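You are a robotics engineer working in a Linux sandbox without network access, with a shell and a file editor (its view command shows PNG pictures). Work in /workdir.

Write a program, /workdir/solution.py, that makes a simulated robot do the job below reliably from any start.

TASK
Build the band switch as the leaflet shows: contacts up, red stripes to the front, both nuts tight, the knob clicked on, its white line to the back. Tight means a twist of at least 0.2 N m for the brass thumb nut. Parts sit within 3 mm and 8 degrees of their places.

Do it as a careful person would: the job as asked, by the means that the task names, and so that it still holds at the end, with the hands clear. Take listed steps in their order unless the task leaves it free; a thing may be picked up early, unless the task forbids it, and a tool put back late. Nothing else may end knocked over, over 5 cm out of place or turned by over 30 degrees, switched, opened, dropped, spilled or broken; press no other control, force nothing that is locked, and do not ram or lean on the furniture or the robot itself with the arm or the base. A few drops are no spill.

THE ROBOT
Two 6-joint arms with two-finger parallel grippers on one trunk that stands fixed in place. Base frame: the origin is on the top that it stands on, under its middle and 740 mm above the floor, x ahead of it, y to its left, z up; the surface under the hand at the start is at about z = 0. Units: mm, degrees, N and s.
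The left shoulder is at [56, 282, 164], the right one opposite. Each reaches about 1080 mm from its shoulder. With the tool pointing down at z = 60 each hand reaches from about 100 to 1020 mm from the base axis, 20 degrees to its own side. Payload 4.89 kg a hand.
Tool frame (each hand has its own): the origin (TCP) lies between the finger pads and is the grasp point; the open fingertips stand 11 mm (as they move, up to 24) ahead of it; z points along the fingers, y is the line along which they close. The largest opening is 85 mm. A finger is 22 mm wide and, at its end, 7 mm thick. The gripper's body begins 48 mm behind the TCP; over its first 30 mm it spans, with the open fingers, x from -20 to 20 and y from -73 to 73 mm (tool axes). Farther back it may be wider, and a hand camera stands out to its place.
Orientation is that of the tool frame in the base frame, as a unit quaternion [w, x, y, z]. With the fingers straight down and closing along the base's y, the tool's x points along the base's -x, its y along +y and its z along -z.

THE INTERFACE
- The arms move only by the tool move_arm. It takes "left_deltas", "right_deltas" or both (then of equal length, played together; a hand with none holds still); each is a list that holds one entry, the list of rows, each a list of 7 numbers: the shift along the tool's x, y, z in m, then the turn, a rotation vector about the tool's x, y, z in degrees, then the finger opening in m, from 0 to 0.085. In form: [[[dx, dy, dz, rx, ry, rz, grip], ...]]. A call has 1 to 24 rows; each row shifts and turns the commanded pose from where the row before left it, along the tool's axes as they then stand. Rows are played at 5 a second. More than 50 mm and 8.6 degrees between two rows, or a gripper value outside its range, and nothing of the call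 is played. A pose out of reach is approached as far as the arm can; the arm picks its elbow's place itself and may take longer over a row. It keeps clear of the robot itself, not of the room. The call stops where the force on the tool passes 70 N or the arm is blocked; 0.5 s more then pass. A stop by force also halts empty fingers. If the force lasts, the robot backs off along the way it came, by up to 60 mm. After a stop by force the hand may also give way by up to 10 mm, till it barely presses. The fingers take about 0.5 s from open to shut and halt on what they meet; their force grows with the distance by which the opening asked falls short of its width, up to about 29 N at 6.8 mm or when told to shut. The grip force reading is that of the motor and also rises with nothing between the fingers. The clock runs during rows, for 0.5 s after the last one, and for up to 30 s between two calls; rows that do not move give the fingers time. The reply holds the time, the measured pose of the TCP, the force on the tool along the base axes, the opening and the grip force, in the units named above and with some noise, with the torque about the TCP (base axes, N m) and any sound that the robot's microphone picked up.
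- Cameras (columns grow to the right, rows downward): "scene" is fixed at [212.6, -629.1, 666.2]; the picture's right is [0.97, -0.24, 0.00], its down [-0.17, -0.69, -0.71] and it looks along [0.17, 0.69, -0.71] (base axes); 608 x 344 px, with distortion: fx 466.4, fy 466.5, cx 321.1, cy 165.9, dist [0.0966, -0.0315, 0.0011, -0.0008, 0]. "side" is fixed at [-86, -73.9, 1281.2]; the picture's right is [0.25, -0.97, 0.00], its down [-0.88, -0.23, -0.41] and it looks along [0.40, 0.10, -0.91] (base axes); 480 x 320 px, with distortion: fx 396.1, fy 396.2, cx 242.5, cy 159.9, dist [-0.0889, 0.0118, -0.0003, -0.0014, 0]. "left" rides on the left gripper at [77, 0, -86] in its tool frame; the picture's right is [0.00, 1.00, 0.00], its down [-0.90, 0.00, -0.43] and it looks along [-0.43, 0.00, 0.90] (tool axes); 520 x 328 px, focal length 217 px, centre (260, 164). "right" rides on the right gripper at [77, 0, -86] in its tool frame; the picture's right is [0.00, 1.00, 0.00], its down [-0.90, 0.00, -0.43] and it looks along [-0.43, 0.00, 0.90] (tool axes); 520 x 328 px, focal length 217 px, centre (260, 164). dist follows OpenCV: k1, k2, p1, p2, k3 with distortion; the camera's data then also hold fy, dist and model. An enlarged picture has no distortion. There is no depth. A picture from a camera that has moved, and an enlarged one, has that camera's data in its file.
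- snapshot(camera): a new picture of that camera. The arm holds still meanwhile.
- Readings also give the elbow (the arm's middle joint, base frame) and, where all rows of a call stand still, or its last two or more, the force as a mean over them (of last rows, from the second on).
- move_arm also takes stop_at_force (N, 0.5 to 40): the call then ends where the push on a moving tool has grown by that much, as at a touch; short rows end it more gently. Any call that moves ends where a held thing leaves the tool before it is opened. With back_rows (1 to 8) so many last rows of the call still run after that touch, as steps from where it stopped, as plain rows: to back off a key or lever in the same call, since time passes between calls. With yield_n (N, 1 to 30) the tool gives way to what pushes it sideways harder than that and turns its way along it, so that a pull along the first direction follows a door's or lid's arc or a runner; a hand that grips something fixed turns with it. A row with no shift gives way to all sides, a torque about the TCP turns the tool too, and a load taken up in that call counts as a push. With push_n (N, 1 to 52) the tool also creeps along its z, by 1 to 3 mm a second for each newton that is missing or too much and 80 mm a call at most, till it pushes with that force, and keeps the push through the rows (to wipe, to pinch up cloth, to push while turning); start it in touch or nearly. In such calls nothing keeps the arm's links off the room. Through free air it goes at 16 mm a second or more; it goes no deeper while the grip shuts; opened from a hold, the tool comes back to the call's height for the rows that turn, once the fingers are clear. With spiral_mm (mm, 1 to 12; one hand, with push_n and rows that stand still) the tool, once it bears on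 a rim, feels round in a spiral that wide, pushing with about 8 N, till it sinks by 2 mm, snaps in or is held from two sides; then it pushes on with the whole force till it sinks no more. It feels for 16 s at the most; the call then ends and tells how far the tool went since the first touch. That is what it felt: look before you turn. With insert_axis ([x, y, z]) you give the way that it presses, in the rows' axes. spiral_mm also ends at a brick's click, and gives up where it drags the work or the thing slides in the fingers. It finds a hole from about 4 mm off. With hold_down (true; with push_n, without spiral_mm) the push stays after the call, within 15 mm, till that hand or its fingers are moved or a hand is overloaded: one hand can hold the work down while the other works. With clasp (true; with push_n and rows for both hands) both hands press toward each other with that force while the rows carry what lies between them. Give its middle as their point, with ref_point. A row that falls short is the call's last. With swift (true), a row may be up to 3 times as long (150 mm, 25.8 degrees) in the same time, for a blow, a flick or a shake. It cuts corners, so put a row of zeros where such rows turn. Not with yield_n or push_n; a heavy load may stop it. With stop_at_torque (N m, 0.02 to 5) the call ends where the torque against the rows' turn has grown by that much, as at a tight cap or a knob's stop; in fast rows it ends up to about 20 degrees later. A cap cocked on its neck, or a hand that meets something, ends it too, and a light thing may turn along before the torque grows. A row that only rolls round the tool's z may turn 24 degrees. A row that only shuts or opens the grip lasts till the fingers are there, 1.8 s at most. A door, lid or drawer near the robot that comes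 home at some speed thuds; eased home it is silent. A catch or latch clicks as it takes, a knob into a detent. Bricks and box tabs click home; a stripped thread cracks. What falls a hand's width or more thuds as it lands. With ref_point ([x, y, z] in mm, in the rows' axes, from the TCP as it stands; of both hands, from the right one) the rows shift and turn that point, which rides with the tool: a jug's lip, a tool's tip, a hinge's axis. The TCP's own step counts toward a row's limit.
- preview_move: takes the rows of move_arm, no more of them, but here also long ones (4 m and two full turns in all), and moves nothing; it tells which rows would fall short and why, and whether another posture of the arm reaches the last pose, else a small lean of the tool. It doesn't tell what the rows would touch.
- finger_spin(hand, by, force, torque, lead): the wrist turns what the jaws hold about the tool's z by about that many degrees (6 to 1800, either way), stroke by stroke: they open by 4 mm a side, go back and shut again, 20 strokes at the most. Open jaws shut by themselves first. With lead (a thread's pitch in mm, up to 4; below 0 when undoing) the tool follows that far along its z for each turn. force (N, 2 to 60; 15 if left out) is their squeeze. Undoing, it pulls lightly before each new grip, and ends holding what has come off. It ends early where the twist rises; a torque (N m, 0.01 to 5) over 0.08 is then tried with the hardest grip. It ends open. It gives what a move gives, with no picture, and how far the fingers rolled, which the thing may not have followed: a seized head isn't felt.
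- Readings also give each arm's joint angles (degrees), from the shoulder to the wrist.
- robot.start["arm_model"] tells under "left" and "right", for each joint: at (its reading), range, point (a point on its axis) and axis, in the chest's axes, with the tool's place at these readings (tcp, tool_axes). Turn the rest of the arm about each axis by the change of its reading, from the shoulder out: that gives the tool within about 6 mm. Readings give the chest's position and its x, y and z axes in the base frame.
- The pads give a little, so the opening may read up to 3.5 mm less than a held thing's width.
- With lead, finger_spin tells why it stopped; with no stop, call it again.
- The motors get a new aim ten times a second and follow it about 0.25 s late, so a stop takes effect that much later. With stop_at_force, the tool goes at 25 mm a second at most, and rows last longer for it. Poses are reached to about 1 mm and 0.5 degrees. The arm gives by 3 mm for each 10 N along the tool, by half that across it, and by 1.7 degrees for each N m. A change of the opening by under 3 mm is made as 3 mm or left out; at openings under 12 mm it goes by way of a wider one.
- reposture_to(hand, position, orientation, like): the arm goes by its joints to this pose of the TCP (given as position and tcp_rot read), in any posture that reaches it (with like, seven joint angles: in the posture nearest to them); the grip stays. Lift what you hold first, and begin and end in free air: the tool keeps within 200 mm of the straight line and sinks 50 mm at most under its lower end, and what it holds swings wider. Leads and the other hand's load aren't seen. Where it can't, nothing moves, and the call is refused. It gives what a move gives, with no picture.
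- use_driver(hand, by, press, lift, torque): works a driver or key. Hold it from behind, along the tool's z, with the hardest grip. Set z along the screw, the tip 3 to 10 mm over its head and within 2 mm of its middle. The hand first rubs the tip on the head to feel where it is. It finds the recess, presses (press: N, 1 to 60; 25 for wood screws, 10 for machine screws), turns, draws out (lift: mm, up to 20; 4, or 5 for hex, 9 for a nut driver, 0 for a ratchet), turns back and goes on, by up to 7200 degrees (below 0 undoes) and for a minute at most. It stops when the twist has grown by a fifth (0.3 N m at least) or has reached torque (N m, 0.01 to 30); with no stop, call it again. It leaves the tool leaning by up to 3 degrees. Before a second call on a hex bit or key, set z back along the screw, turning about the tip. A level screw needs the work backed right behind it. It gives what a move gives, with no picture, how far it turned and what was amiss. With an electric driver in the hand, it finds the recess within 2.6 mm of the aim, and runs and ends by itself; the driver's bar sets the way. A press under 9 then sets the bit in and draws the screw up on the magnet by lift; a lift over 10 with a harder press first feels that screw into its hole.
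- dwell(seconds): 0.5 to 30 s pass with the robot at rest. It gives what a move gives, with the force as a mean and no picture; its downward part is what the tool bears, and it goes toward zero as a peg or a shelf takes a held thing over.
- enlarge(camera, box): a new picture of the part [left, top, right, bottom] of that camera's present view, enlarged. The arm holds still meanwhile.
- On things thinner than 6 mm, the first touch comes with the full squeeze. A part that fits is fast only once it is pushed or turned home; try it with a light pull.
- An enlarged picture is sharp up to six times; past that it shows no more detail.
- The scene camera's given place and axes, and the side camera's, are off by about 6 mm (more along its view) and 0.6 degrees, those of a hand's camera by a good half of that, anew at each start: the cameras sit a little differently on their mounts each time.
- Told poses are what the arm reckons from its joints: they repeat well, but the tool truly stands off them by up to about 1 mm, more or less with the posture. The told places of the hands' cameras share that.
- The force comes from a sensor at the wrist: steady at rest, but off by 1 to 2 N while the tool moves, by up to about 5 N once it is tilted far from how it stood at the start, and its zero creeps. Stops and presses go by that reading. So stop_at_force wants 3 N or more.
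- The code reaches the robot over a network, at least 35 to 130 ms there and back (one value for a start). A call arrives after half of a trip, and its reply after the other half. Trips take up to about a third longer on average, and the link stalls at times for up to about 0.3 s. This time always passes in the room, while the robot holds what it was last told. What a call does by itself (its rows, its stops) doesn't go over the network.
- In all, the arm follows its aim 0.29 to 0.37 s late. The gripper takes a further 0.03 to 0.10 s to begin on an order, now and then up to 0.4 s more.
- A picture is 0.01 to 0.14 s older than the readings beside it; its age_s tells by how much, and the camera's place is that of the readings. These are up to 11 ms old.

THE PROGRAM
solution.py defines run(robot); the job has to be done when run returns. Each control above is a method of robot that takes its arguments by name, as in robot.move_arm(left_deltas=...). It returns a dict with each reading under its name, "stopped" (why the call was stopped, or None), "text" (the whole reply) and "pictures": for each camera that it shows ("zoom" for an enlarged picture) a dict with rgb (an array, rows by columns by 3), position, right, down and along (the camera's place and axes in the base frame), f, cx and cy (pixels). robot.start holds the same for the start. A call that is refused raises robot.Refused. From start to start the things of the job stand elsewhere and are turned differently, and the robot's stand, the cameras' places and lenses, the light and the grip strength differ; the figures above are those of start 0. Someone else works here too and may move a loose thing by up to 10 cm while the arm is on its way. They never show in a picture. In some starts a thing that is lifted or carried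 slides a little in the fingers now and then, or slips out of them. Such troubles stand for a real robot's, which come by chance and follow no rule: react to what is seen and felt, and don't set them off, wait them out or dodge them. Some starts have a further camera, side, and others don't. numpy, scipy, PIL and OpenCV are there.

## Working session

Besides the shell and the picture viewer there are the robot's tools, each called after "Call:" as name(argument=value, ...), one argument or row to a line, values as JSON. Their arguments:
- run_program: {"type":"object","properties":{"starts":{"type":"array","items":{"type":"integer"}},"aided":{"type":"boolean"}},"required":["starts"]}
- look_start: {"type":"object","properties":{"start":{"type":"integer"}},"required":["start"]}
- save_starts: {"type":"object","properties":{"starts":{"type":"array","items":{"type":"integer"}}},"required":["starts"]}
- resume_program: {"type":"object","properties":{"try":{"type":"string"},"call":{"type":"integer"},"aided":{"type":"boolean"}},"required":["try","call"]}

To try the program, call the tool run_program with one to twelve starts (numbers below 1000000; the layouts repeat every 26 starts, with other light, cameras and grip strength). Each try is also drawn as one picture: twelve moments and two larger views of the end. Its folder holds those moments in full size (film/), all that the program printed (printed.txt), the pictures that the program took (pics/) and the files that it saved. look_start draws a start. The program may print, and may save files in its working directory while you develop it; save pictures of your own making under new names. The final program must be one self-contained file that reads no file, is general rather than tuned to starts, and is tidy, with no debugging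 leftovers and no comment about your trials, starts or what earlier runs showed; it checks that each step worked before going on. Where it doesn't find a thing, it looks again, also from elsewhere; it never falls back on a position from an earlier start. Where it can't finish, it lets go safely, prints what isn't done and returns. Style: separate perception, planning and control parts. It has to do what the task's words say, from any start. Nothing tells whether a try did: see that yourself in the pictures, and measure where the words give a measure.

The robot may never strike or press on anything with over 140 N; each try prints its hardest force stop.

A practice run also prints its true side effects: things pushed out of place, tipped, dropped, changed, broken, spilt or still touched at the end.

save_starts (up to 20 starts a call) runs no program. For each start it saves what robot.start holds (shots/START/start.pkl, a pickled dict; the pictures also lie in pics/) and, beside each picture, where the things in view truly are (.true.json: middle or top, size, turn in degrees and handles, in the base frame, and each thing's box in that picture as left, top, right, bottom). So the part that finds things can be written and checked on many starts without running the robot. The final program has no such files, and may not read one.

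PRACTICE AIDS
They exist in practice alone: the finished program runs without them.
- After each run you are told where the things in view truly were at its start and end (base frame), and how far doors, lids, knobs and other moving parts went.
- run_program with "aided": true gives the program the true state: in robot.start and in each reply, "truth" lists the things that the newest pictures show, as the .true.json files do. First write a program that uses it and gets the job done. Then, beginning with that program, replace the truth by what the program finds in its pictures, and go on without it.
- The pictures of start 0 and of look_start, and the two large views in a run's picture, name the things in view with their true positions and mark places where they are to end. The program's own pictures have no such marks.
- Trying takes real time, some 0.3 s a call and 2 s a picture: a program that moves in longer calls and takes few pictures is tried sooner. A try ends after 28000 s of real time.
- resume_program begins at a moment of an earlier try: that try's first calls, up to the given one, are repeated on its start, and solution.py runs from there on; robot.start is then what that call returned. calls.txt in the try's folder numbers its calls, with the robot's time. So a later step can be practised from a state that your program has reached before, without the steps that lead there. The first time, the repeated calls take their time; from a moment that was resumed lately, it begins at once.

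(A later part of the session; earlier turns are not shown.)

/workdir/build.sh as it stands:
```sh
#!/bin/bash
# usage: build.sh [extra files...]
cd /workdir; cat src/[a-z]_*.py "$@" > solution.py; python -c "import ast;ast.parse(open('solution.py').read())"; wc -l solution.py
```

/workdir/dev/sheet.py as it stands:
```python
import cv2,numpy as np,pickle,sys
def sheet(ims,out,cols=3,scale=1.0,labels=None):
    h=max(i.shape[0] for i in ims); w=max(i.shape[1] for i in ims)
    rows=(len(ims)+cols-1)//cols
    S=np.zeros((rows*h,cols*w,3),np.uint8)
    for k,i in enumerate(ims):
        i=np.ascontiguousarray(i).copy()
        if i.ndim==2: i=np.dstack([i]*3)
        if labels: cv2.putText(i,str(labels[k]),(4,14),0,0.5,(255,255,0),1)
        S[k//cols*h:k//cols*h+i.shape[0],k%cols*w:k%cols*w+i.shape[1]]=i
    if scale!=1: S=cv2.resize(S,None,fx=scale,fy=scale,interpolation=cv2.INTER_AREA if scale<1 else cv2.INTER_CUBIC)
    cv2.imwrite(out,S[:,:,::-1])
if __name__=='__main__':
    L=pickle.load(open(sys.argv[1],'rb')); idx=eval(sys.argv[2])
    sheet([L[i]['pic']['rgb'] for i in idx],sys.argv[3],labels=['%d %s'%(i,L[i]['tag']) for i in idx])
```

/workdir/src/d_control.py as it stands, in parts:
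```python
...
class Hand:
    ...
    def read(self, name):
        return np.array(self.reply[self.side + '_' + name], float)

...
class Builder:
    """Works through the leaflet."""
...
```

```bash
cd /workdir && cat dev/dbg.py dev/x_reach.py dev/tr.sh dev/dv.py dev/x_survey.py; ls runs shots; nproc
```

```text
# ---- debug wrapper
import pickle as _pk, traceback as _tb
_S={'robot':None,'truth':None,'tag':'','n':0,'t':0}
def _note(*a):
    with open('trace.txt','a') as f: print('[%d %.0f]'%(_S['n'],_S['t']),*a,file=f)
def _log(**k):
    with open('log.pkl','ab') as f: _pk.dump(k,f)
np.set_printoptions(suppress=True,linewidth=200,precision=2)
class _R:
    def __init__(s,r): s._r=r; s.start=r.start; s.Refused=r.Refused
    def __getattr__(s,n):
        f=getattr(s._r,n)
        def g(**k):
            r=f(**k); _S['n']+=1; _S['t']=r.get('time',_S['t'])
            if 'truth' in r: _S['truth']=r['truth']
            if n in('move_arm','finger_spin','dwell'):
                sd=k.get('hand') or ('left' if 'left_deltas' in k else 'right')
                o={a:b for a,b in k.items() if 'deltas' not in a}
                if o or r['stopped'] or r.get('heard'):
                    _note('   ',n,sd,o,'p',r[sd+'_position'],'F',r[sd+'_contact_force'],'T',r[sd+'_ft_torque'],'gap',r[sd+'_finger_gap'],r[sd+'_gripper_force'],'STOP' if r['stopped'] else '',r['stopped'] or '',r.get('heard',''),r.get('fingers rolled',''))
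            if n=='preview_move' and 'short' in r['text']: _note('    preview',r['text'][:150].replace('\n',' '))
            return r
        return g
_vi=View.__init__
def _vinit(s,picture,tcp,mount,mat=None):
    _vi(s,picture,tcp,mount,mat); _S['v']=_S.get('v',-1)+1; s.id=_S['v']
    pic=dict(picture); pic['rgb']=cv2.imencode('.png',pic['rgb'])[1]
    _log(what='view',id=s.id,pic=pic,tcp=tcp,mount=(mount.p,mount.R),mat=mat,truth=_S['truth'],tag=_S['tag'],n=_S['n'])
View.__init__=_vinit
def _ser(x):
    if isinstance(x,View): return ('view',x.id)
    if isinstance(x,Pose): return ('pose',x.p,x.R)
    if isinstance(x,Kind): return ('kind',x.name)
    if isinstance(x,Part): return ('part',x.kind.name,x.pose.p,x.pose.R,x.quality)
    if isinstance(x,(list,tuple,set)): return [_ser(i) for i in x]
    return x
def _show(x):
    if isinstance(x,View): return 'v%d'%x.id
    if isinstance(x,Pose): return '%s yaw %.1f tilt %.1f'%(x.p,x.yaw,x.tilt)
    if isinstance(x,Kind): return x.name
    if isinstance(x,Part): return '<%s %s q%.2f>'%(x.kind.name,_show(x.pose),x.quality)
    if isinstance(x,Plan): return '<%s take %.0f place %.0f cost %.1f lean %.0f>'%(x.side,x.take_yaw,x.place_yaw,x.cost,np.degrees(np.arccos(-x.grip.R[2,2])))
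    if isinstance(x,Hand): return x.side
    if isinstance(x,(list,tuple)): return '('+', '.join(_show(i) for i in x)+')'
    if isinstance(x,float): return '%.2f'%x
    if isinstance(x,(Builder,set)): return ''
    return str(x)
def _wrapf(name):
    f=globals()[name]
    def g(*a):
        r=f(*a); _log(what=name,args=_ser(a),res=_ser(r),n=_S['n'])
        if name=='held_pose':
            v=a[0]; e,m=v.tool@a[2],v.tool@r[0]
            _note('  held',_show(v),a[1].name,'shift',m.p-e.p,'turn',Rotation.from_matrix(m.R@e.R.T).as_rotvec(degrees=True),'q %.2f'%r[1])
        elif name=='look_closely': _note('  close',_show(a[0]),_show(r),r and r.pose.p-a[1].pose.p)
        elif name=='track_frame': _note('  track',_show(a[0]),r.p-a[1].p,'%.2f'%(r.yaw-a[1].yaw))
        else: _note(' ',name,_show(a[0]),_show(r))
        return r
    globals()[name]=g
for _n in ('calibrate','find_frame','find_parts','look_closely','held_pose','track_frame'): _wrapf(_n)
def _wrapm(name,show=False):
    f=getattr(Builder,name)
    def g(s,*a):
        _S['tag']=name+' '+(s.todo[0].kind.name if s.todo else '')
        if name=='do': _note('DO',a[0])
        try: r=f(s,*a)
        except Trouble as e: _note('  TROUBLE in',name,e); raise
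        if show: _note('  ',name,_show(r))
        return r
    setattr(Builder,name,g)
for _n in ('do','take','line_up','survey','sight_posts','tighten','press_home','let_go'): _wrapm(_n)
for _n in ('choose','lower'): _wrapm(_n,True)
_run=run
def run(robot):
    try: _run(_R(robot))
    except Exception: print(_tb.format_exc()[-1200:]); _note(_tb.format_exc())

_L={0: [('white wafer', 337.0, 236.0, 18.0, -72.0), ('brown wafer', 253.0, 209.0, 18.0, -72.0), ('blue dial plate', 421.0, 262.0, 18.0, -72.0), ('long white spacer', 428.0, -124.0, 8.0, -74.0), ('short brass spacer', 441.0, -172.0, 8.0, -74.0), ('long white spacer', 454.0, -220.0, 8.0, -74.0), ('long white spacer', 375.0, -139.0, 8.0, -74.0), ('short brass spacer', 388.0, -187.0, 8.0, -74.0), ('long white spacer', 401.0, -235.0, 8.0, -74.0), ('brass thumb nut', 408.0, -52.0, 0.0, -73.0), ('brass thumb nut', 220.0, -93.0, 0.0, -88.0), ('pointer knob', 222.0, -163.0, 0.0, -104.0)], 1: [('white wafer', 255.0, 213.0, 18.0, -70.0), ('brown wafer', 172.0, 183.0, 18.0, -70.0), ('blue dial plate', 338.0, 244.0, 18.0, -70.0), ('long white spacer', 460.0, -125.0, 8.0, -104.0), ('short brass spacer', 448.0, -173.0, 8.0, -104.0), ('long white spacer', 437.0, -222.0, 8.0, -104.0), ('long white spacer', 407.0, -112.0, 8.0, -104.0), ('short brass spacer', 395.0, -160.0, 8.0, -104.0), ('long white spacer', 383.0, -209.0, 8.0, -104.0), ('brass thumb nut', 287.0, -99.0, 0.0, -108.0), ('brass thumb nut', 179.0, -119.0, 0.0, -94.0), ('pointer knob', 314.0, -180.0, 0.0, -94.0), ('switch frame', 300.0, 50.0, 6.0, -90.0)], 2: [('white wafer', 330.0, 276.0, 18.0, -104.0), ('brown wafer', 244.0, 296.0, 18.0, -104.0), ('blue dial plate', 416.0, 255.0, 18.0, -104.0), ('long white spacer', 445.0, -58.0, 8.0, -73.0), ('short brass spacer', 460.0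, -106.0, 8.0, -73.0), ('long white spacer', 475.0, -154.0, 8.0, -73.0), ('long white spacer', 392.0, -75.0, 8.0, -73.0), ('short brass spacer', 407.0, -122.0, 8.0, -73.0), ('long white spacer', 422.0, -170.0, 8.0, -73.0), ('brass thumb nut', 275.0, -70.0, 0.0, -94.0), ('brass thumb nut', 212.0, -166.0, 0.0, -96.0), ('pointer knob', 292.0, -220.0, 0.0, -78.0)], 3: [('white wafer', 260.0, 225.0, 18.0, -109.0), ('brown wafer', 177.0, 254.0, 18.0, -109.0), ('blue dial plate', 344.0, 196.0, 18.0, -109.0), ('long white spacer', 437.0, -88.0, 8.0, -88.0), ('short brass spacer', 438.0, -138.0, 8.0, -88.0), ('long white spacer', 440.0, -188.0, 8.0, -88.0), ('long white spacer', 382.0, -90.0, 8.0, -88.0), ('short brass spacer', 383.0, -140.0, 8.0, -88.0), ('long white spacer', 385.0, -190.0, 8.0, -88.0), ('brass thumb nut', 205.0, -6.0, 0.0, -54.0), ('brass thumb nut', 252.0, -154.0, 0.0, -105.0), ('pointer knob', 319.0, -244.0, 0.0, -111.0)], 4: [('white wafer', 283.0, 285.0, 18.0, -97.0), ('brown wafer', 196.0, 295.0, 18.0, -97.0), ('blue dial plate', 371.0, 275.0, 18.0, -97.0), ('long white spacer', 429.0, -149.0, 8.0, -81.0), ('short brass spacer', 438.0, -198.0, 8.0, -81.0), ('long white spacer', 446.0, -248.0, 8.0, -81.0), ('long white spacer', 375.0, -158.0, 8.0, -81.0), ('short brass spacer', 383.0, -207.0, 8.0, -81.0), ('long white spacer', 391.0, -257.0, 8.0, -81.0), ('brass thumb nut', 218.0, -65.0, 0.0, -113.0), ('brass thumb nut', 421.0, -87.0, 0.0, -123.0), ('pointer knob', 279.0, -187.0, 0.0, -81.0)], 5: [('white wafer', 295.0, 273.0, 18.0, -80.0), ('brown wafer', 209.0, 257.0, 18.0, -80.0), ('blue dial plate', 382.0, 289.0, 18.0, -80.0), ('long white spacer', 482.0, -161.0, 8.0, -115.0), ('short brass spacer', 460.0, -207.0, 8.0, -115.0), ('long white spacer', 439.0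, -252.0, 8.0, -115.0), ('long white spacer', 432.0, -138.0, 8.0, -115.0), ('short brass spacer', 411.0, -183.0, 8.0, -115.0), ('long white spacer', 389.0, -228.0, 8.0, -115.0), ('brass thumb nut', 214.0, -109.0, 0.0, -90.0), ('brass thumb nut', 281.0, -82.0, 0.0, -99.0), ('pointer knob', 301.0, -160.0, 0.0, -94.0), ('switch frame', 300.0, 50.0, 6.0, -90.0)], 6: [('white wafer', 309.0, 304.0, 18.0, -123.0), ('brown wafer', 235.0, 351.0, 18.0, -123.0), ('blue dial plate', 383.0, 256.0, 18.0, -123.0), ('long white spacer', 457.0, -106.0, 8.0, -101.0), ('short brass spacer', 447.0, -155.0, 8.0, -101.0), ('long white spacer', 437.0, -204.0, 8.0, -101.0), ('long white spacer', 403.0, -95.0, 8.0, -101.0), ('short brass spacer', 393.0, -144.0, 8.0, -101.0), ('long white spacer', 384.0, -193.0, 8.0, -101.0), ('brass thumb nut', 318.0, -85.0, 0.0, -96.0), ('brass thumb nut', 233.0, -71.0, 0.0, -73.0), ('pointer knob', 248.0, -171.0, 0.0, -54.0), ('switch frame', 300.0, 50.0, 6.0, -90.0)], 7: [('white wafer', 251.0, 261.0, 18.0, -104.0), ('brown wafer', 166.0, 283.0, 18.0, -104.0), ('blue dial plate', 337.0, 239.0, 18.0, -104.0), ('long white spacer', 423.0, -114.0, 8.0, -91.0), ('short brass spacer', 422.0, -164.0, 8.0, -91.0), ('long white spacer', 421.0, -214.0, 8.0, -91.0), ('long white spacer', 368.0, -113.0, 8.0, -91.0), ('short brass spacer', 367.0, -163.0, 8.0, -91.0), ('long white spacer', 367.0, -213.0, 8.0, -91.0), ('brass thumb nut', 203.0, -24.0, 0.0, -118.0), ('brass thumb nut', 265.0, -106.0, 0.0, -120.0), ('pointer knob', 284.0, -169.0, 0.0, -98.0)], 8: [('white wafer', 322.0, 261.0, 18.0, -79.0), ('brown wafer', 235.0, 244.0, 18.0, -79.0), ('blue dial plate', 408.0, 278.0, 18.0, -79.0), ('long white spacer', 435.0, -61.0, 8.0, -88.0), ('short brass spacer', 437.0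, -111.0, 8.0, -88.0), ('long white spacer', 439.0, -161.0, 8.0, -88.0), ('long white spacer', 380.0, -63.0, 8.0, -88.0), ('short brass spacer', 382.0, -113.0, 8.0, -88.0), ('long white spacer', 384.0, -163.0, 8.0, -88.0), ('brass thumb nut', 184.0, 2.0, 0.0, -101.0), ('brass thumb nut', 316.0, -163.0, 0.0, -85.0), ('pointer knob', 251.0, -241.0, 0.0, -80.0)], 9: [('white wafer', 294.0, 283.0, 18.0, -69.0), ('brown wafer', 212.0, 251.0, 18.0, -69.0), ('blue dial plate', 377.0, 314.0, 18.0, -69.0), ('long white spacer', 436.0, -91.0, 8.0, -93.0), ('short brass spacer', 433.0, -141.0, 8.0, -93.0), ('long white spacer', 430.0, -191.0, 8.0, -93.0), ('long white spacer', 381.0, -88.0, 8.0, -93.0), ('short brass spacer', 378.0, -138.0, 8.0, -93.0), ('long white spacer', 375.0, -188.0, 8.0, -93.0), ('brass thumb nut', 250.0, -126.0, 0.0, -70.0), ('brass thumb nut', 257.0, -61.0, 0.0, -92.0), ('pointer knob', 186.0, -115.0, 0.0, -73.0), ('switch frame', 300.0, 50.0, 6.0, -90.0)], 10: [('white wafer', 248.0, 211.0, 18.0, -68.0), ('brown wafer', 166.0, 178.0, 18.0, -68.0), ('blue dial plate', 330.0, 243.0, 18.0, -68.0), ('long white spacer', 436.0, -100.0, 8.0, -74.0), ('short brass spacer', 450.0, -148.0, 8.0, -74.0), ('long white spacer', 464.0, -196.0, 8.0, -74.0), ('long white spacer', 383.0, -115.0, 8.0, -74.0), ('short brass spacer', 397.0, -163.0, 8.0, -74.0), ('long white spacer', 411.0, -211.0, 8.0, -74.0), ('brass thumb nut', 249.0, -108.0, 0.0, -127.0), ('brass thumb nut', 281.0, -189.0, 0.0, -67.0), ('pointer knob', 281.0, -249.0, 0.0, -75.0), ('switch frame', 300.0, 0.0, 6.0, -90.0)], 11: [('white wafer', 260.0, 268.0, 18.0, -69.0), ('brown wafer', 177.0, 236.0, 18.0, -69.0), ('blue dial plate', 342.0, 299.0, 18.0, -69.0), ('long white spacer', 479.0, -148.0, 8.0, -121.0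), ('short brass spacer', 453.0, -191.0, 8.0, -121.0), ('long white spacer', 427.0, -233.0, 8.0, -121.0), ('long white spacer', 432.0, -119.0, 8.0, -121.0), ('short brass spacer', 406.0, -162.0, 8.0, -121.0), ('long white spacer', 380.0, -205.0, 8.0, -121.0), ('brass thumb nut', 389.0, -16.0, 0.0, -55.0), ('brass thumb nut', 279.0, -117.0, 0.0, -101.0), ('pointer knob', 306.0, -248.0, 0.0, -109.0)], 12: [('white wafer', 252.0, 244.0, 18.0, -108.0), ('brown wafer', 169.0, 272.0, 18.0, -108.0), ('blue dial plate', 336.0, 217.0, 18.0, -108.0), ('long white spacer', 424.0, -145.0, 8.0, -62.0), ('short brass spacer', 447.0, -189.0, 8.0, -62.0), ('long white spacer', 471.0, -233.0, 8.0, -62.0), ('long white spacer', 375.0, -171.0, 8.0, -62.0), ('short brass spacer', 399.0, -215.0, 8.0, -62.0), ('long white spacer', 423.0, -259.0, 8.0, -62.0), ('brass thumb nut', 192.0, -96.0, 0.0, -85.0), ('brass thumb nut', 301.0, -101.0, 0.0, -77.0), ('pointer knob', 304.0, -231.0, 0.0, -126.0), ('switch frame', 300.0, 50.0, 6.0, -90.0)], 13: [('white wafer', 350.0, 234.0, 18.0, -76.0), ('brown wafer', 264.0, 213.0, 18.0, -76.0), ('blue dial plate', 435.0, 255.0, 18.0, -76.0), ('long white spacer', 480.0, -71.0, 8.0, -89.0), ('short brass spacer', 481.0, -121.0, 8.0, -89.0), ('long white spacer', 481.0, -171.0, 8.0, -89.0), ('long white spacer', 425.0, -72.0, 8.0, -89.0), ('short brass spacer', 426.0, -122.0, 8.0, -89.0), ('long white spacer', 426.0, -172.0, 8.0, -89.0), ('brass thumb nut', 183.0, -43.0, 0.0, -68.0), ('brass thumb nut', 234.0, -122.0, 0.0, -86.0), ('pointer knob', 205.0, -215.0, 0.0, -76.0)], 14: [('white wafer', 267.0, 228.0, 18.0, -84.0), ('brown wafer', 179.0, 219.0, 18.0, -84.0), ('blue dial plate', 354.0, 237.0, 18.0, -84.0), ('long white spacer', 448.0, -144.0, 8.0, -84.0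), ('short brass spacer', 453.0, -194.0, 8.0, -84.0), ('long white spacer', 459.0, -244.0, 8.0, -84.0), ('long white spacer', 393.0, -150.0, 8.0, -84.0), ('short brass spacer', 399.0, -200.0, 8.0, -84.0), ('long white spacer', 404.0, -250.0, 8.0, -84.0), ('brass thumb nut', 192.0, -69.0, 0.0, -53.0), ('brass thumb nut', 291.0, -135.0, 0.0, -121.0), ('pointer knob', 265.0, -247.0, 0.0, -94.0), ('switch frame', 300.0, 50.0, 6.0, -90.0)], 15: [('white wafer', 256.0, 299.0, 18.0, -102.0), ('brown wafer', 170.0, 317.0, 18.0, -102.0), ('blue dial plate', 342.0, 281.0, 18.0, -102.0), ('long white spacer', 441.0, -112.0, 8.0, -84.0), ('short brass spacer', 446.0, -162.0, 8.0, -84.0), ('long white spacer', 452.0, -212.0, 8.0, -84.0), ('long white spacer', 386.0, -118.0, 8.0, -84.0), ('short brass spacer', 392.0, -168.0, 8.0, -84.0), ('long white spacer', 397.0, -218.0, 8.0, -84.0), ('brass thumb nut', 297.0, -89.0, 0.0, -61.0), ('brass thumb nut', 393.0, -36.0, 0.0, -94.0), ('pointer knob', 258.0, -193.0, 0.0, -101.0), ('switch frame', 300.0, 50.0, 6.0, -90.0)], 16: [('white wafer', 277.0, 241.0, 18.0, -95.0), ('brown wafer', 189.0, 249.0, 18.0, -95.0), ('blue dial plate', 364.0, 233.0, 18.0, -95.0), ('long white spacer', 492.0, -72.0, 8.0, -88.0), ('short brass spacer', 494.0, -122.0, 8.0, -88.0), ('long white spacer', 496.0, -172.0, 8.0, -88.0), ('long white spacer', 437.0, -74.0, 8.0, -88.0), ('short brass spacer', 439.0, -124.0, 8.0, -88.0), ('long white spacer', 441.0, -174.0, 8.0, -88.0), ('brass thumb nut', 197.0, -101.0, 0.0, -90.0), ('brass thumb nut', 181.0, -41.0, 0.0, -57.0), ('pointer knob', 225.0, -151.0, 0.0, -67.0)], 17: [('white wafer', 320.0, 285.0, 18.0, -98.0), ('brown wafer', 233.0, 298.0, 18.0, -98.0), ('blue dial plate', 407.0, 272.0, 18.0, -98.0), ('long white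 spacer', 447.0, -89.0, 8.0, -94.0), ('short brass spacer', 444.0, -138.0, 8.0, -94.0), ('long white spacer', 441.0, -188.0, 8.0, -94.0), ('long white spacer', 392.0, -85.0, 8.0, -94.0), ('short brass spacer', 389.0, -135.0, 8.0, -94.0), ('long white spacer', 386.0, -185.0, 8.0, -94.0), ('brass thumb nut', 430.0, 24.0, 0.0, -94.0), ('brass thumb nut', 297.0, -133.0, 0.0, -120.0), ('pointer knob', 314.0, -224.0, 0.0, -104.0)], 18: [('white wafer', 321.0, 265.0, 18.0, -84.0), ('brown wafer', 234.0, 256.0, 18.0, -84.0), ('blue dial plate', 409.0, 273.0, 18.0, -84.0), ('long white spacer', 489.0, -138.0, 8.0, -106.0), ('short brass spacer', 475.0, -186.0, 8.0, -106.0), ('long white spacer', 461.0, -234.0, 8.0, -106.0), ('long white spacer', 437.0, -123.0, 8.0, -106.0), ('short brass spacer', 422.0, -171.0, 8.0, -106.0), ('long white spacer', 408.0, -219.0, 8.0, -106.0), ('brass thumb nut', 274.0, -98.0, 0.0, -74.0), ('brass thumb nut', 388.0, -24.0, 0.0, -122.0), ('pointer knob', 278.0, -233.0, 0.0, -126.0)], 19: [('white wafer', 279.0, 207.0, 18.0, -69.0), ('brown wafer', 196.0, 176.0, 18.0, -69.0), ('blue dial plate', 361.0, 239.0, 18.0, -69.0), ('long white spacer', 449.0, -80.0, 8.0, -97.0), ('short brass spacer', 443.0, -130.0, 8.0, -97.0), ('long white spacer', 437.0, -179.0, 8.0, -97.0), ('long white spacer', 394.0, -73.0, 8.0, -97.0), ('short brass spacer', 388.0, -123.0, 8.0, -97.0), ('long white spacer', 382.0, -173.0, 8.0, -97.0), ('brass thumb nut', 433.0, -13.0, 0.0, -55.0), ('brass thumb nut', 318.0, -181.0, 0.0, -98.0), ('pointer knob', 393.0, -255.0, 0.0, -53.0)], 20: [('white wafer', 301.0, 287.0, 18.0, -60.0), ('brown wafer', 225.0, 243.0, 18.0, -60.0), ('blue dial plate', 377.0, 331.0, 18.0, -60.0), ('long white spacer', 440.0, -115.0, 8.0, -70.0), ('short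 brass spacer', 457.0, -162.0, 8.0, -70.0), ('long white spacer', 474.0, -209.0, 8.0, -70.0), ('long white spacer', 389.0, -134.0, 8.0, -70.0), ('short brass spacer', 406.0, -181.0, 8.0, -70.0), ('long white spacer', 422.0, -228.0, 8.0, -70.0), ('brass thumb nut', 423.0, 42.0, 0.0, -92.0), ('brass thumb nut', 312.0, -137.0, 0.0, -80.0), ('pointer knob', 251.0, -131.0, 0.0, -97.0)], 21: [('white wafer', 366.0, 256.0, 18.0, -112.0), ('brown wafer', 284.0, 289.0, 18.0, -112.0), ('blue dial plate', 448.0, 224.0, 18.0, -112.0), ('long white spacer', 462.0, -81.0, 8.0, -98.0), ('short brass spacer', 455.0, -131.0, 8.0, -98.0), ('long white spacer', 448.0, -180.0, 8.0, -98.0), ('long white spacer', 408.0, -74.0, 8.0, -98.0), ('short brass spacer', 401.0, -123.0, 8.0, -98.0), ('long white spacer', 394.0, -173.0, 8.0, -98.0), ('brass thumb nut', 251.0, -121.0, 0.0, -108.0), ('brass thumb nut', 300.0, -103.0, 0.0, -82.0), ('pointer knob', 194.0, -223.0, 0.0, -56.0)], 22: [('white wafer', 306.0, 308.0, 18.0, -87.0), ('brown wafer', 218.0, 304.0, 18.0, -87.0), ('blue dial plate', 393.0, 312.0, 18.0, -87.0), ('long white spacer', 443.0, -94.0, 8.0, -92.0), ('short brass spacer', 441.0, -144.0, 8.0, -92.0), ('long white spacer', 440.0, -194.0, 8.0, -92.0), ('long white spacer', 388.0, -92.0, 8.0, -92.0), ('short brass spacer', 386.0, -142.0, 8.0, -92.0), ('long white spacer', 385.0, -192.0, 8.0, -92.0), ('brass thumb nut', 387.0, 24.0, 0.0, -80.0), ('brass thumb nut', 198.0, -140.0, 0.0, -100.0), ('pointer knob', 204.0, -83.0, 0.0, -81.0), ('switch frame', 300.0, 50.0, 6.0, -90.0)], 23: [('white wafer', 274.0, 248.0, 18.0, -68.0), ('brown wafer', 192.0, 216.0, 18.0, -68.0), ('blue dial plate', 356.0, 281.0, 18.0, -68.0), ('long white spacer', 430.0, -138.0, 8.0, -72.0), ('short brass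 spacer', 446.0, -185.0, 8.0, -72.0), ('long white spacer', 461.0, -232.0, 8.0, -72.0), ('long white spacer', 378.0, -155.0, 8.0, -72.0), ('short brass spacer', 393.0, -202.0, 8.0, -72.0), ('long white spacer', 409.0, -250.0, 8.0, -72.0), ('brass thumb nut', 218.0, 36.0, 0.0, -79.0), ('brass thumb nut', 210.0, -36.0, 0.0, -57.0), ('pointer knob', 232.0, -154.0, 0.0, -97.0), ('switch frame', 300.0, 50.0, 6.0, -90.0)], 24: [('white wafer', 292.0, 269.0, 18.0, -111.0), ('brown wafer', 210.0, 301.0, 18.0, -111.0), ('blue dial plate', 374.0, 237.0, 18.0, -111.0), ('long white spacer', 434.0, -108.0, 8.0, -93.0), ('short brass spacer', 431.0, -158.0, 8.0, -93.0), ('long white spacer', 429.0, -208.0, 8.0, -93.0), ('long white spacer', 379.0, -106.0, 8.0, -93.0), ('short brass spacer', 377.0, -156.0, 8.0, -93.0), ('long white spacer', 374.0, -206.0, 8.0, -93.0), ('brass thumb nut', 240.0, -129.0, 0.0, -65.0), ('brass thumb nut', 181.0, -97.0, 0.0, -118.0), ('pointer knob', 242.0, -242.0, 0.0, -92.0)], 25: [('white wafer', 322.0, 297.0, 18.0, -77.0), ('brown wafer', 236.0, 277.0, 18.0, -77.0), ('blue dial plate', 407.0, 317.0, 18.0, -77.0), ('long white spacer', 462.0, -166.0, 8.0, -112.0), ('short brass spacer', 443.0, -212.0, 8.0, -112.0), ('long white spacer', 425.0, -258.0, 8.0, -112.0), ('long white spacer', 411.0, -145.0, 8.0, -112.0), ('short brass spacer', 393.0, -191.0, 8.0, -112.0), ('long white spacer', 374.0, -238.0, 8.0, -112.0), ('brass thumb nut', 266.0, -89.0, 0.0, -54.0), ('brass thumb nut', 240.0, -138.0, 0.0, -90.0), ('pointer knob', 296.0, -196.0, 0.0, -56.0), ('switch frame', 300.0, 50.0, 6.0, -90.0)]}
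def _build(self):
    K={k.name:k for k in (BRASS_SPACER,LONG_SPACER,WHITE_WAFER,BROWN_WAFER)}; K.update({'blue dial plate':DIAL,'brass thumb nut':NUT,'pointer knob':KNOB})
    for hand in self.hands.values(): hand.travel(Aim(vec(*PARKS[hand.side]), np.zeros(3)), 340)
    self.use=lambda side:self.hands[side]
    for n,T in _L.items():
        f=[t for t in T if t[0]=='switch frame'][0]; self.frame=Pose(vec(f[1],f[2],0))
        for h in self.hands.values(): h.frame=self.frame
        self.loose=[Part(K[t[0]],Pose(vec(*t[1:4]),euler(t[4]+90))) for t in T if t[0] in K]; out=[]
        for step in LEAFLET:
            n0=_S['n']
            try:
                plan,part=self.choose(step); self.loose.remove(part)
                if _S['n']-n0>1 or plan.cost>1.2: out.append('%s %s (%d)'%(step.kind.name[:5],_show(plan),_S['n']-n0))
            except Trouble as e: out.append(str(e))
        _note('LAYOUT',n,*out)
Builder.build=_build
#!/bin/bash
# compact trace
sed -e "s/move_arm //; s/{'stop_at_force': \([0-9]*\)}/sf\1/; s/STOP the push on the tool[^[]*/STOP /; s/ T \[[^]]*\]//; s/  */ /g; s/\[ /[/g" runs/$1/trace.txt | grep -v "find_parts\|calibrate\|find_frame" | cut -c1-${2:-170}
import sys,glob,pickle,json,time
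sys.path.insert(0,'dev')
from sheet import sheet
for f in sorted(glob.glob('src/[a-z]_*.py')): exec(compile(open(f).read(),f,'exec'))
np.set_printoptions(suppress=True,linewidth=200,precision=2)
def loadlog(f):
    out=[]
    with open(f,'rb') as h:
        while 1:
            try: o=pickle.load(h); out+=o if isinstance(o,list) else [o]
            except EOFError: return out
def mk(l,mount=CAMERA_MOUNT): return View(l['pic'],np.array(l['last'][l['side']+'_position']),mount)
def draw(v,*sets):
    im=v.rgb.copy()
    for P in sets:
        for u in v.project(P):
            if np.abs(u).max()<5000: cv2.circle(im,(int(u[0]*16-8),int(u[1]*16-8)),14,(255,0,255),-1,cv2.LINE_AA,4)
    return im
def over(v,pose,kind): return pose.at(kind.edges(pose.inverse().at(v.camera.p))[:,:3])
def ortho(v,pose,hx,hy,res,z):
    X,Y=np.meshgrid(np.arange(-hx,hx+1e-6,res),np.arange(-hy,hy+1e-6,res))
    uv=(v.project(pose.at(np.stack([X,Y,0*X+z],-1)))-.5).astype(np.float32)
    return cv2.remap(v.rgb,uv[...,0],uv[...,1],cv2.INTER_CUBIC)
KINDS={k.name:k for k in (BRASS_SPACER,LONG_SPACER,WHITE_WAFER,BROWN_WAFER,DIAL,NUT,KNOB,FRAME)}
TN={'dial plate':'blue dial plate','thumb nut':'brass thumb nut','knob':'pointer knob'}
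class Run:
    def __init__(s,d):
        s.d=d; s.L=loadlog(d+'/log.pkl'); s.V={l['id']:l for l in s.L if l['what']=='view'}
    def view(s,i):
        l=s.V[i]; pic=dict(l['pic']); pic['rgb']=cv2.imdecode(pic['rgb'],1)
        v=View(pic,l['tcp'],Pose(*l['mount']),l['mat']); v.id=i; v.truth=l['truth']; v.tag=l['tag']; return v
    def de(s,x):
        if isinstance(x,tuple):
            if x[0]=='view': return s.view(x[1])
            if x[0]=='pose': return Pose(x[1],x[2])
            if x[0]=='kind': return KINDS[x[1]]
            if x[0]=='part': return Part(KINDS[x[1]],Pose(x[2],x[3]),x[4])
        if isinstance(x,list): return [s.de(i) for i in x]
        return x
    def calls(s,name): 
        for l in s.L:
            if l['what']==name: yield s.de(l['args']),s.de(l['res'])
def start_truth(n):
    T={}
    for f in glob.glob('shots/%d/pics/*.true.json'%(n%26)):
        j=json.load(open(f)); j=j['things'] if isinstance(j,dict) else j
        for t in j: T[t['name'],tuple(t['centre'])]=t
    return list(T.values())
def runs(pat): return sorted(glob.glob('runs/'+pat),key=lambda d:(d[:8],int(d.split('start')[1])))

def _build(self):
    self.get_ready()
    for s in SURVEYS[:2]: self.survey(*s)
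    print(len(self.loose))
Builder.build=_build
runs:
002_start1
004_start0
005_start0
006_start0
007_start0
008_start0
009_start0
010_start0
011_start0
012_start10
012_start18
012_start20
012_start3
012_start4
012_start7
013_start13
013_start22
013_start6
014_start1
014_start13
014_start22
014_start5
014_start6
014_start8
015_start6
016_start6

shots:
0
1
10
11
12
13
14
15
16
17
18
19
2
20
21
22
23
24
25
3
4
5
6
7
8
9
2
```

```bash
cd /workdir && python - <<'E'
s=open('dev/x_reach.py').read()
s=s.replace("f=[t for t in T if t[0]=='switch frame'][0];","f=([t for t in T if t[0]=='switch frame']+[('',300,50)])[0];")
open('dev/x_reach.py','w').write(s)
E
./build.sh dev/dbg.py dev/x_reach.py
```

```text
1133 solution.py
```

Call:
run_program(
  starts=[6],
  aided=true,
)

```text
start 6: the program ran to its end; ended at 203 s after 365 calls; force stops 0; side effects: none; picture: runs/017_start6/film.png
truly, at the start (base frame, mm): white wafer middle [309.0, 304.0, 21.0], turned -123.0 degrees; brown wafer middle [235.0, 351.0, 21.0], turned -123.0 degrees; blue dial plate middle [383.0, 256.0, 20.0], turned -123.0 degrees; long white spacer middle [457.0, -106.0, 18.0], turned -101.0 degrees; short brass spacer middle [447.0, -155.0, 15.0], turned -101.0 degrees; long white spacer middle [437.0, -204.0, 18.0], turned -101.0 degrees; long white spacer middle [403.0, -95.0, 18.0], turned -101.0 degrees; short brass spacer middle [393.0, -144.0, 15.0], turned -101.0 degrees; long white spacer middle [384.0, -193.0, 18.0], turned -101.0 degrees; brass thumb nut middle [318.0, -85.0, 7.0], turned -96.0 degrees; brass thumb nut middle [233.0, -71.0, 7.0], turned -73.0 degrees; pointer knob middle [248.0, -171.0, 11.0], turned -54.0 degrees; leaflet middle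 [628.0, 50.0, 133.0], turned -90.0 degrees; peg board middle [420.0, -149.0, 9.0], turned -101.0 degrees; wafer rest middle [309.0, 304.0, 9.0], turned -123.0 degrees; switch frame middle [300.0, 50.0, 55.0], turned -90.0 degrees
truly, at the end (base frame, mm): white wafer middle [309.0, 304.0, 21.0], turned -123.0 degrees; brown wafer middle [235.0, 351.0, 21.0], turned -123.0 degrees; blue dial plate middle [383.0, 256.0, 20.0], turned -123.0 degrees; long white spacer middle [457.0, -106.0, 18.0], turned -101.0 degrees; short brass spacer middle [447.0, -155.0, 15.0], turned -101.0 degrees; long white spacer middle [437.0, -204.0, 18.0], turned -101.0 degrees; long white spacer middle [403.0, -95.0, 18.0], turned -101.0 degrees; short brass spacer middle [393.0, -144.0, 15.0], turned -101.0 degrees; long white spacer middle [384.0, -193.0, 18.0], turned -101.0 degrees; brass thumb nut middle [318.0, -85.0, 7.0], turned -96.0 degrees; brass thumb nut middle [233.0, -71.0, 7.0], turned -73.0 degrees; pointer knob middle [248.0, -171.0, 11.0], turned -54.0 degrees; peg board middle [420.0, -149.0, 9.0], turned -101.0 degrees
The band switch is built.
```

```bash
cd /workdir; grep LAYOUT runs/017_start6/trace.txt | cut -c1-330; grep preview runs/017_start6/trace.txt | cut -c1-200 | head -20
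```

```text
[16 5] LAYOUT 0 white <left take -72 place -90 cost 1.5 lean 35> (2) brown <left take -72 place -90 cost 2.1 lean 20> (2)
[29 5] LAYOUT 1 white <left take -70 place -90 cost 2.1 lean 20> (2)
[41 5] LAYOUT 2
[53 5] LAYOUT 3
[66 5] LAYOUT 4 thumb <right take -90 place -90 cost 0.5 lean 35> (2)
[79 5] LAYOUT 5 thumb <right take -90 place -90 cost 0.5 lean 35> (2)
[106 5] LAYOUT 6 brown <right take 57 place 90 cost 10.6 lean 20> (16)
[118 5] LAYOUT 7
[130 5] LAYOUT 8
[143 5] LAYOUT 9 thumb <right take -75 place -90 cost 0.7 lean 35> (2)
[158 5] LAYOUT 10 thumb <right take -75 place -90 cost 0.7 lean 35> (4)
[170 5] LAYOUT 11
[183 5] LAYOUT 12 thumb <right take -90 place -90 cost 0.5 lean 35> (2)
[200 5] LAYOUT 13 white <left take -76 place -90 cost 1.7 lean 35> (2) brown <left take -76 place -90 cost 2.0 lean 20> (2) thumb <right take -75 place -90 cost 0.7 lean 35> (4)
[218 5] LAYOUT 14 white <left take -84 place -90 cost 0.8 lean 35> (2) thumb <right take -75 place -90 cost 0.7 lean 35> (6)
[230 5] LAYOUT 15
[244 5] LAYOUT 16 thumb <right take -75 place -90 cost 0.7 lean 35> (3)
[256 5] LAYOUT 17
[268 5] LAYOUT 18
[282 5] LAYOUT 19 white <left take -69 place -90 cost 2.1 lean 20> (2) brown <left take -69 place -90 cost 2.1 lean 20> (2)
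[295 5] LAYOUT 20 knob <right take 83 place 90 cost 1.1 lean 35> (2)
[309 5] LAYOUT 21 thumb <right take -75 place -90 cost 0.9 lean 35> (3)
[322 5] LAYOUT 22 thumb <right take -75 place -90 cost 0.7 lean 35> (2)
[334 5] LAYOUT 23
[353 5] LAYOUT 24 thumb <right take -60 place -90 cost 0.8 lean 35> (8)
[365 5] LAYOUT 25
[5 5]     preview left hand would fall short: row 5, 6 (row 5: the arm would meet the robot's body; short by 46.0 mm and 0.0 degrees; another posture of the arm reaches
[9 5]     preview left hand would fall short: row 5, 6 (row 5: the arm would meet the robot's body; short by 123.0 mm and 0.0 degrees; another posture of the arm reache
[19 5]     preview left hand would fall short: row 5, 6 (row 5: the arm would meet the robot's body; short by 127.0 mm and 1.0 degrees; another posture of the arm reache
[63 5]     preview right hand would fall short: row 5 (row 5: the arm would meet the robot's body; short by 40.0 mm and 0.0 degrees; another posture of the arm reaches t
[76 5]     preview right hand would fall short: row 5, 6 (row 5: the arm would meet the robot's body; short by 83.0 mm and 0.0 degrees; another posture of the arm reache
[85 5]     preview left hand would fall short: row 5, 6 (row 5: the arm would meet the robot's body; short by 85.0 mm and 0.0 degrees; another posture of the arm reaches
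[86 5]     preview left hand would fall short: row 3, 4, 5, 6, 7 (row 3: the arm would meet the robot's body; short by 25.0 mm and 4.0 degrees; another posture of the ar
[87 5]     preview left hand would fall short: row 3, 4, 5, 6 (row 3: the arm would meet the robot's body; short by 25.0 mm and 4.0 degrees; another posture of the arm r
[88 5]     preview left hand would fall short: row 5, 6 (row 5: the arm would meet the robot's body; short by 74.0 mm and 0.0 degrees; another posture of the arm reaches
[89 5]     preview left hand would fall short: row 3, 4, 5, 6, 7 (row 3: the arm would meet the robot's body; short by 17.0 mm and 3.0 degrees; another posture of the ar
[90 5]     preview left hand would fall short: row 5, 6 (row 5: the arm would meet the robot's body; short by 85.0 mm and 0.0 degrees; another posture of the arm reaches
[91 5]     preview left hand would fall short: row 3, 4, 5, 6 (row 3: the arm would meet the robot's body; short by 17.0 mm and 3.0 degrees; another posture of the arm r
[92 5]     preview left hand would fall short: row 5, 6 (row 5: the arm would meet the robot's body; short by 88.0 mm and 0.0 degrees; another posture of the arm reaches
[93 5]     preview left hand would fall short: row 5, 6 (row 5: the arm would meet the robot's body; short by 74.0 mm and 0.0 degrees; another posture of the arm reaches
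[94 5]     preview left hand would fall short: row 3, 4 (row 3: the arm would meet the robot's body; short by 108.0 mm and 0.0 degrees; another posture of the arm reache
[95 5]     preview left hand would fall short: row 3, 4 (row 3: the arm would meet the robot's body; short by 108.0 mm and 0.0 degrees; another posture of the arm reache
[96 5]     preview left hand would fall short: row 5, 6 (row 5: the arm would meet the robot's body; short by 88.0 mm and 0.0 degrees; another posture of the arm reaches
[97 5]     preview right hand would fall short: row 3, 4, 5, 6 (row 3: joint 3 at its end (1 is at the shoulder); short by 57.0 mm and 5.0 degrees; another posture of th
[98 5]     preview right hand would fall short: row 4, 5, 6, 7 (row 4: joint 6 at its end (1 is at the shoulder); short by 66.0 mm and 13.0 degrees; another posture of t
[99 5]     preview right hand would fall short: row 3, 4, 5, 6 (row 3: joint 3 at its end (1 is at the shoulder); short by 57.0 mm and 5.0 degrees; another posture of th
```

```bash
cd /workdir && cat > dev/x_notight.py <<'E'

Builder.tighten=lambda self,hand,step:None
E
./build.sh dev/dbg.py dev/x_notight.py
```

```text
1117 solution.py
```

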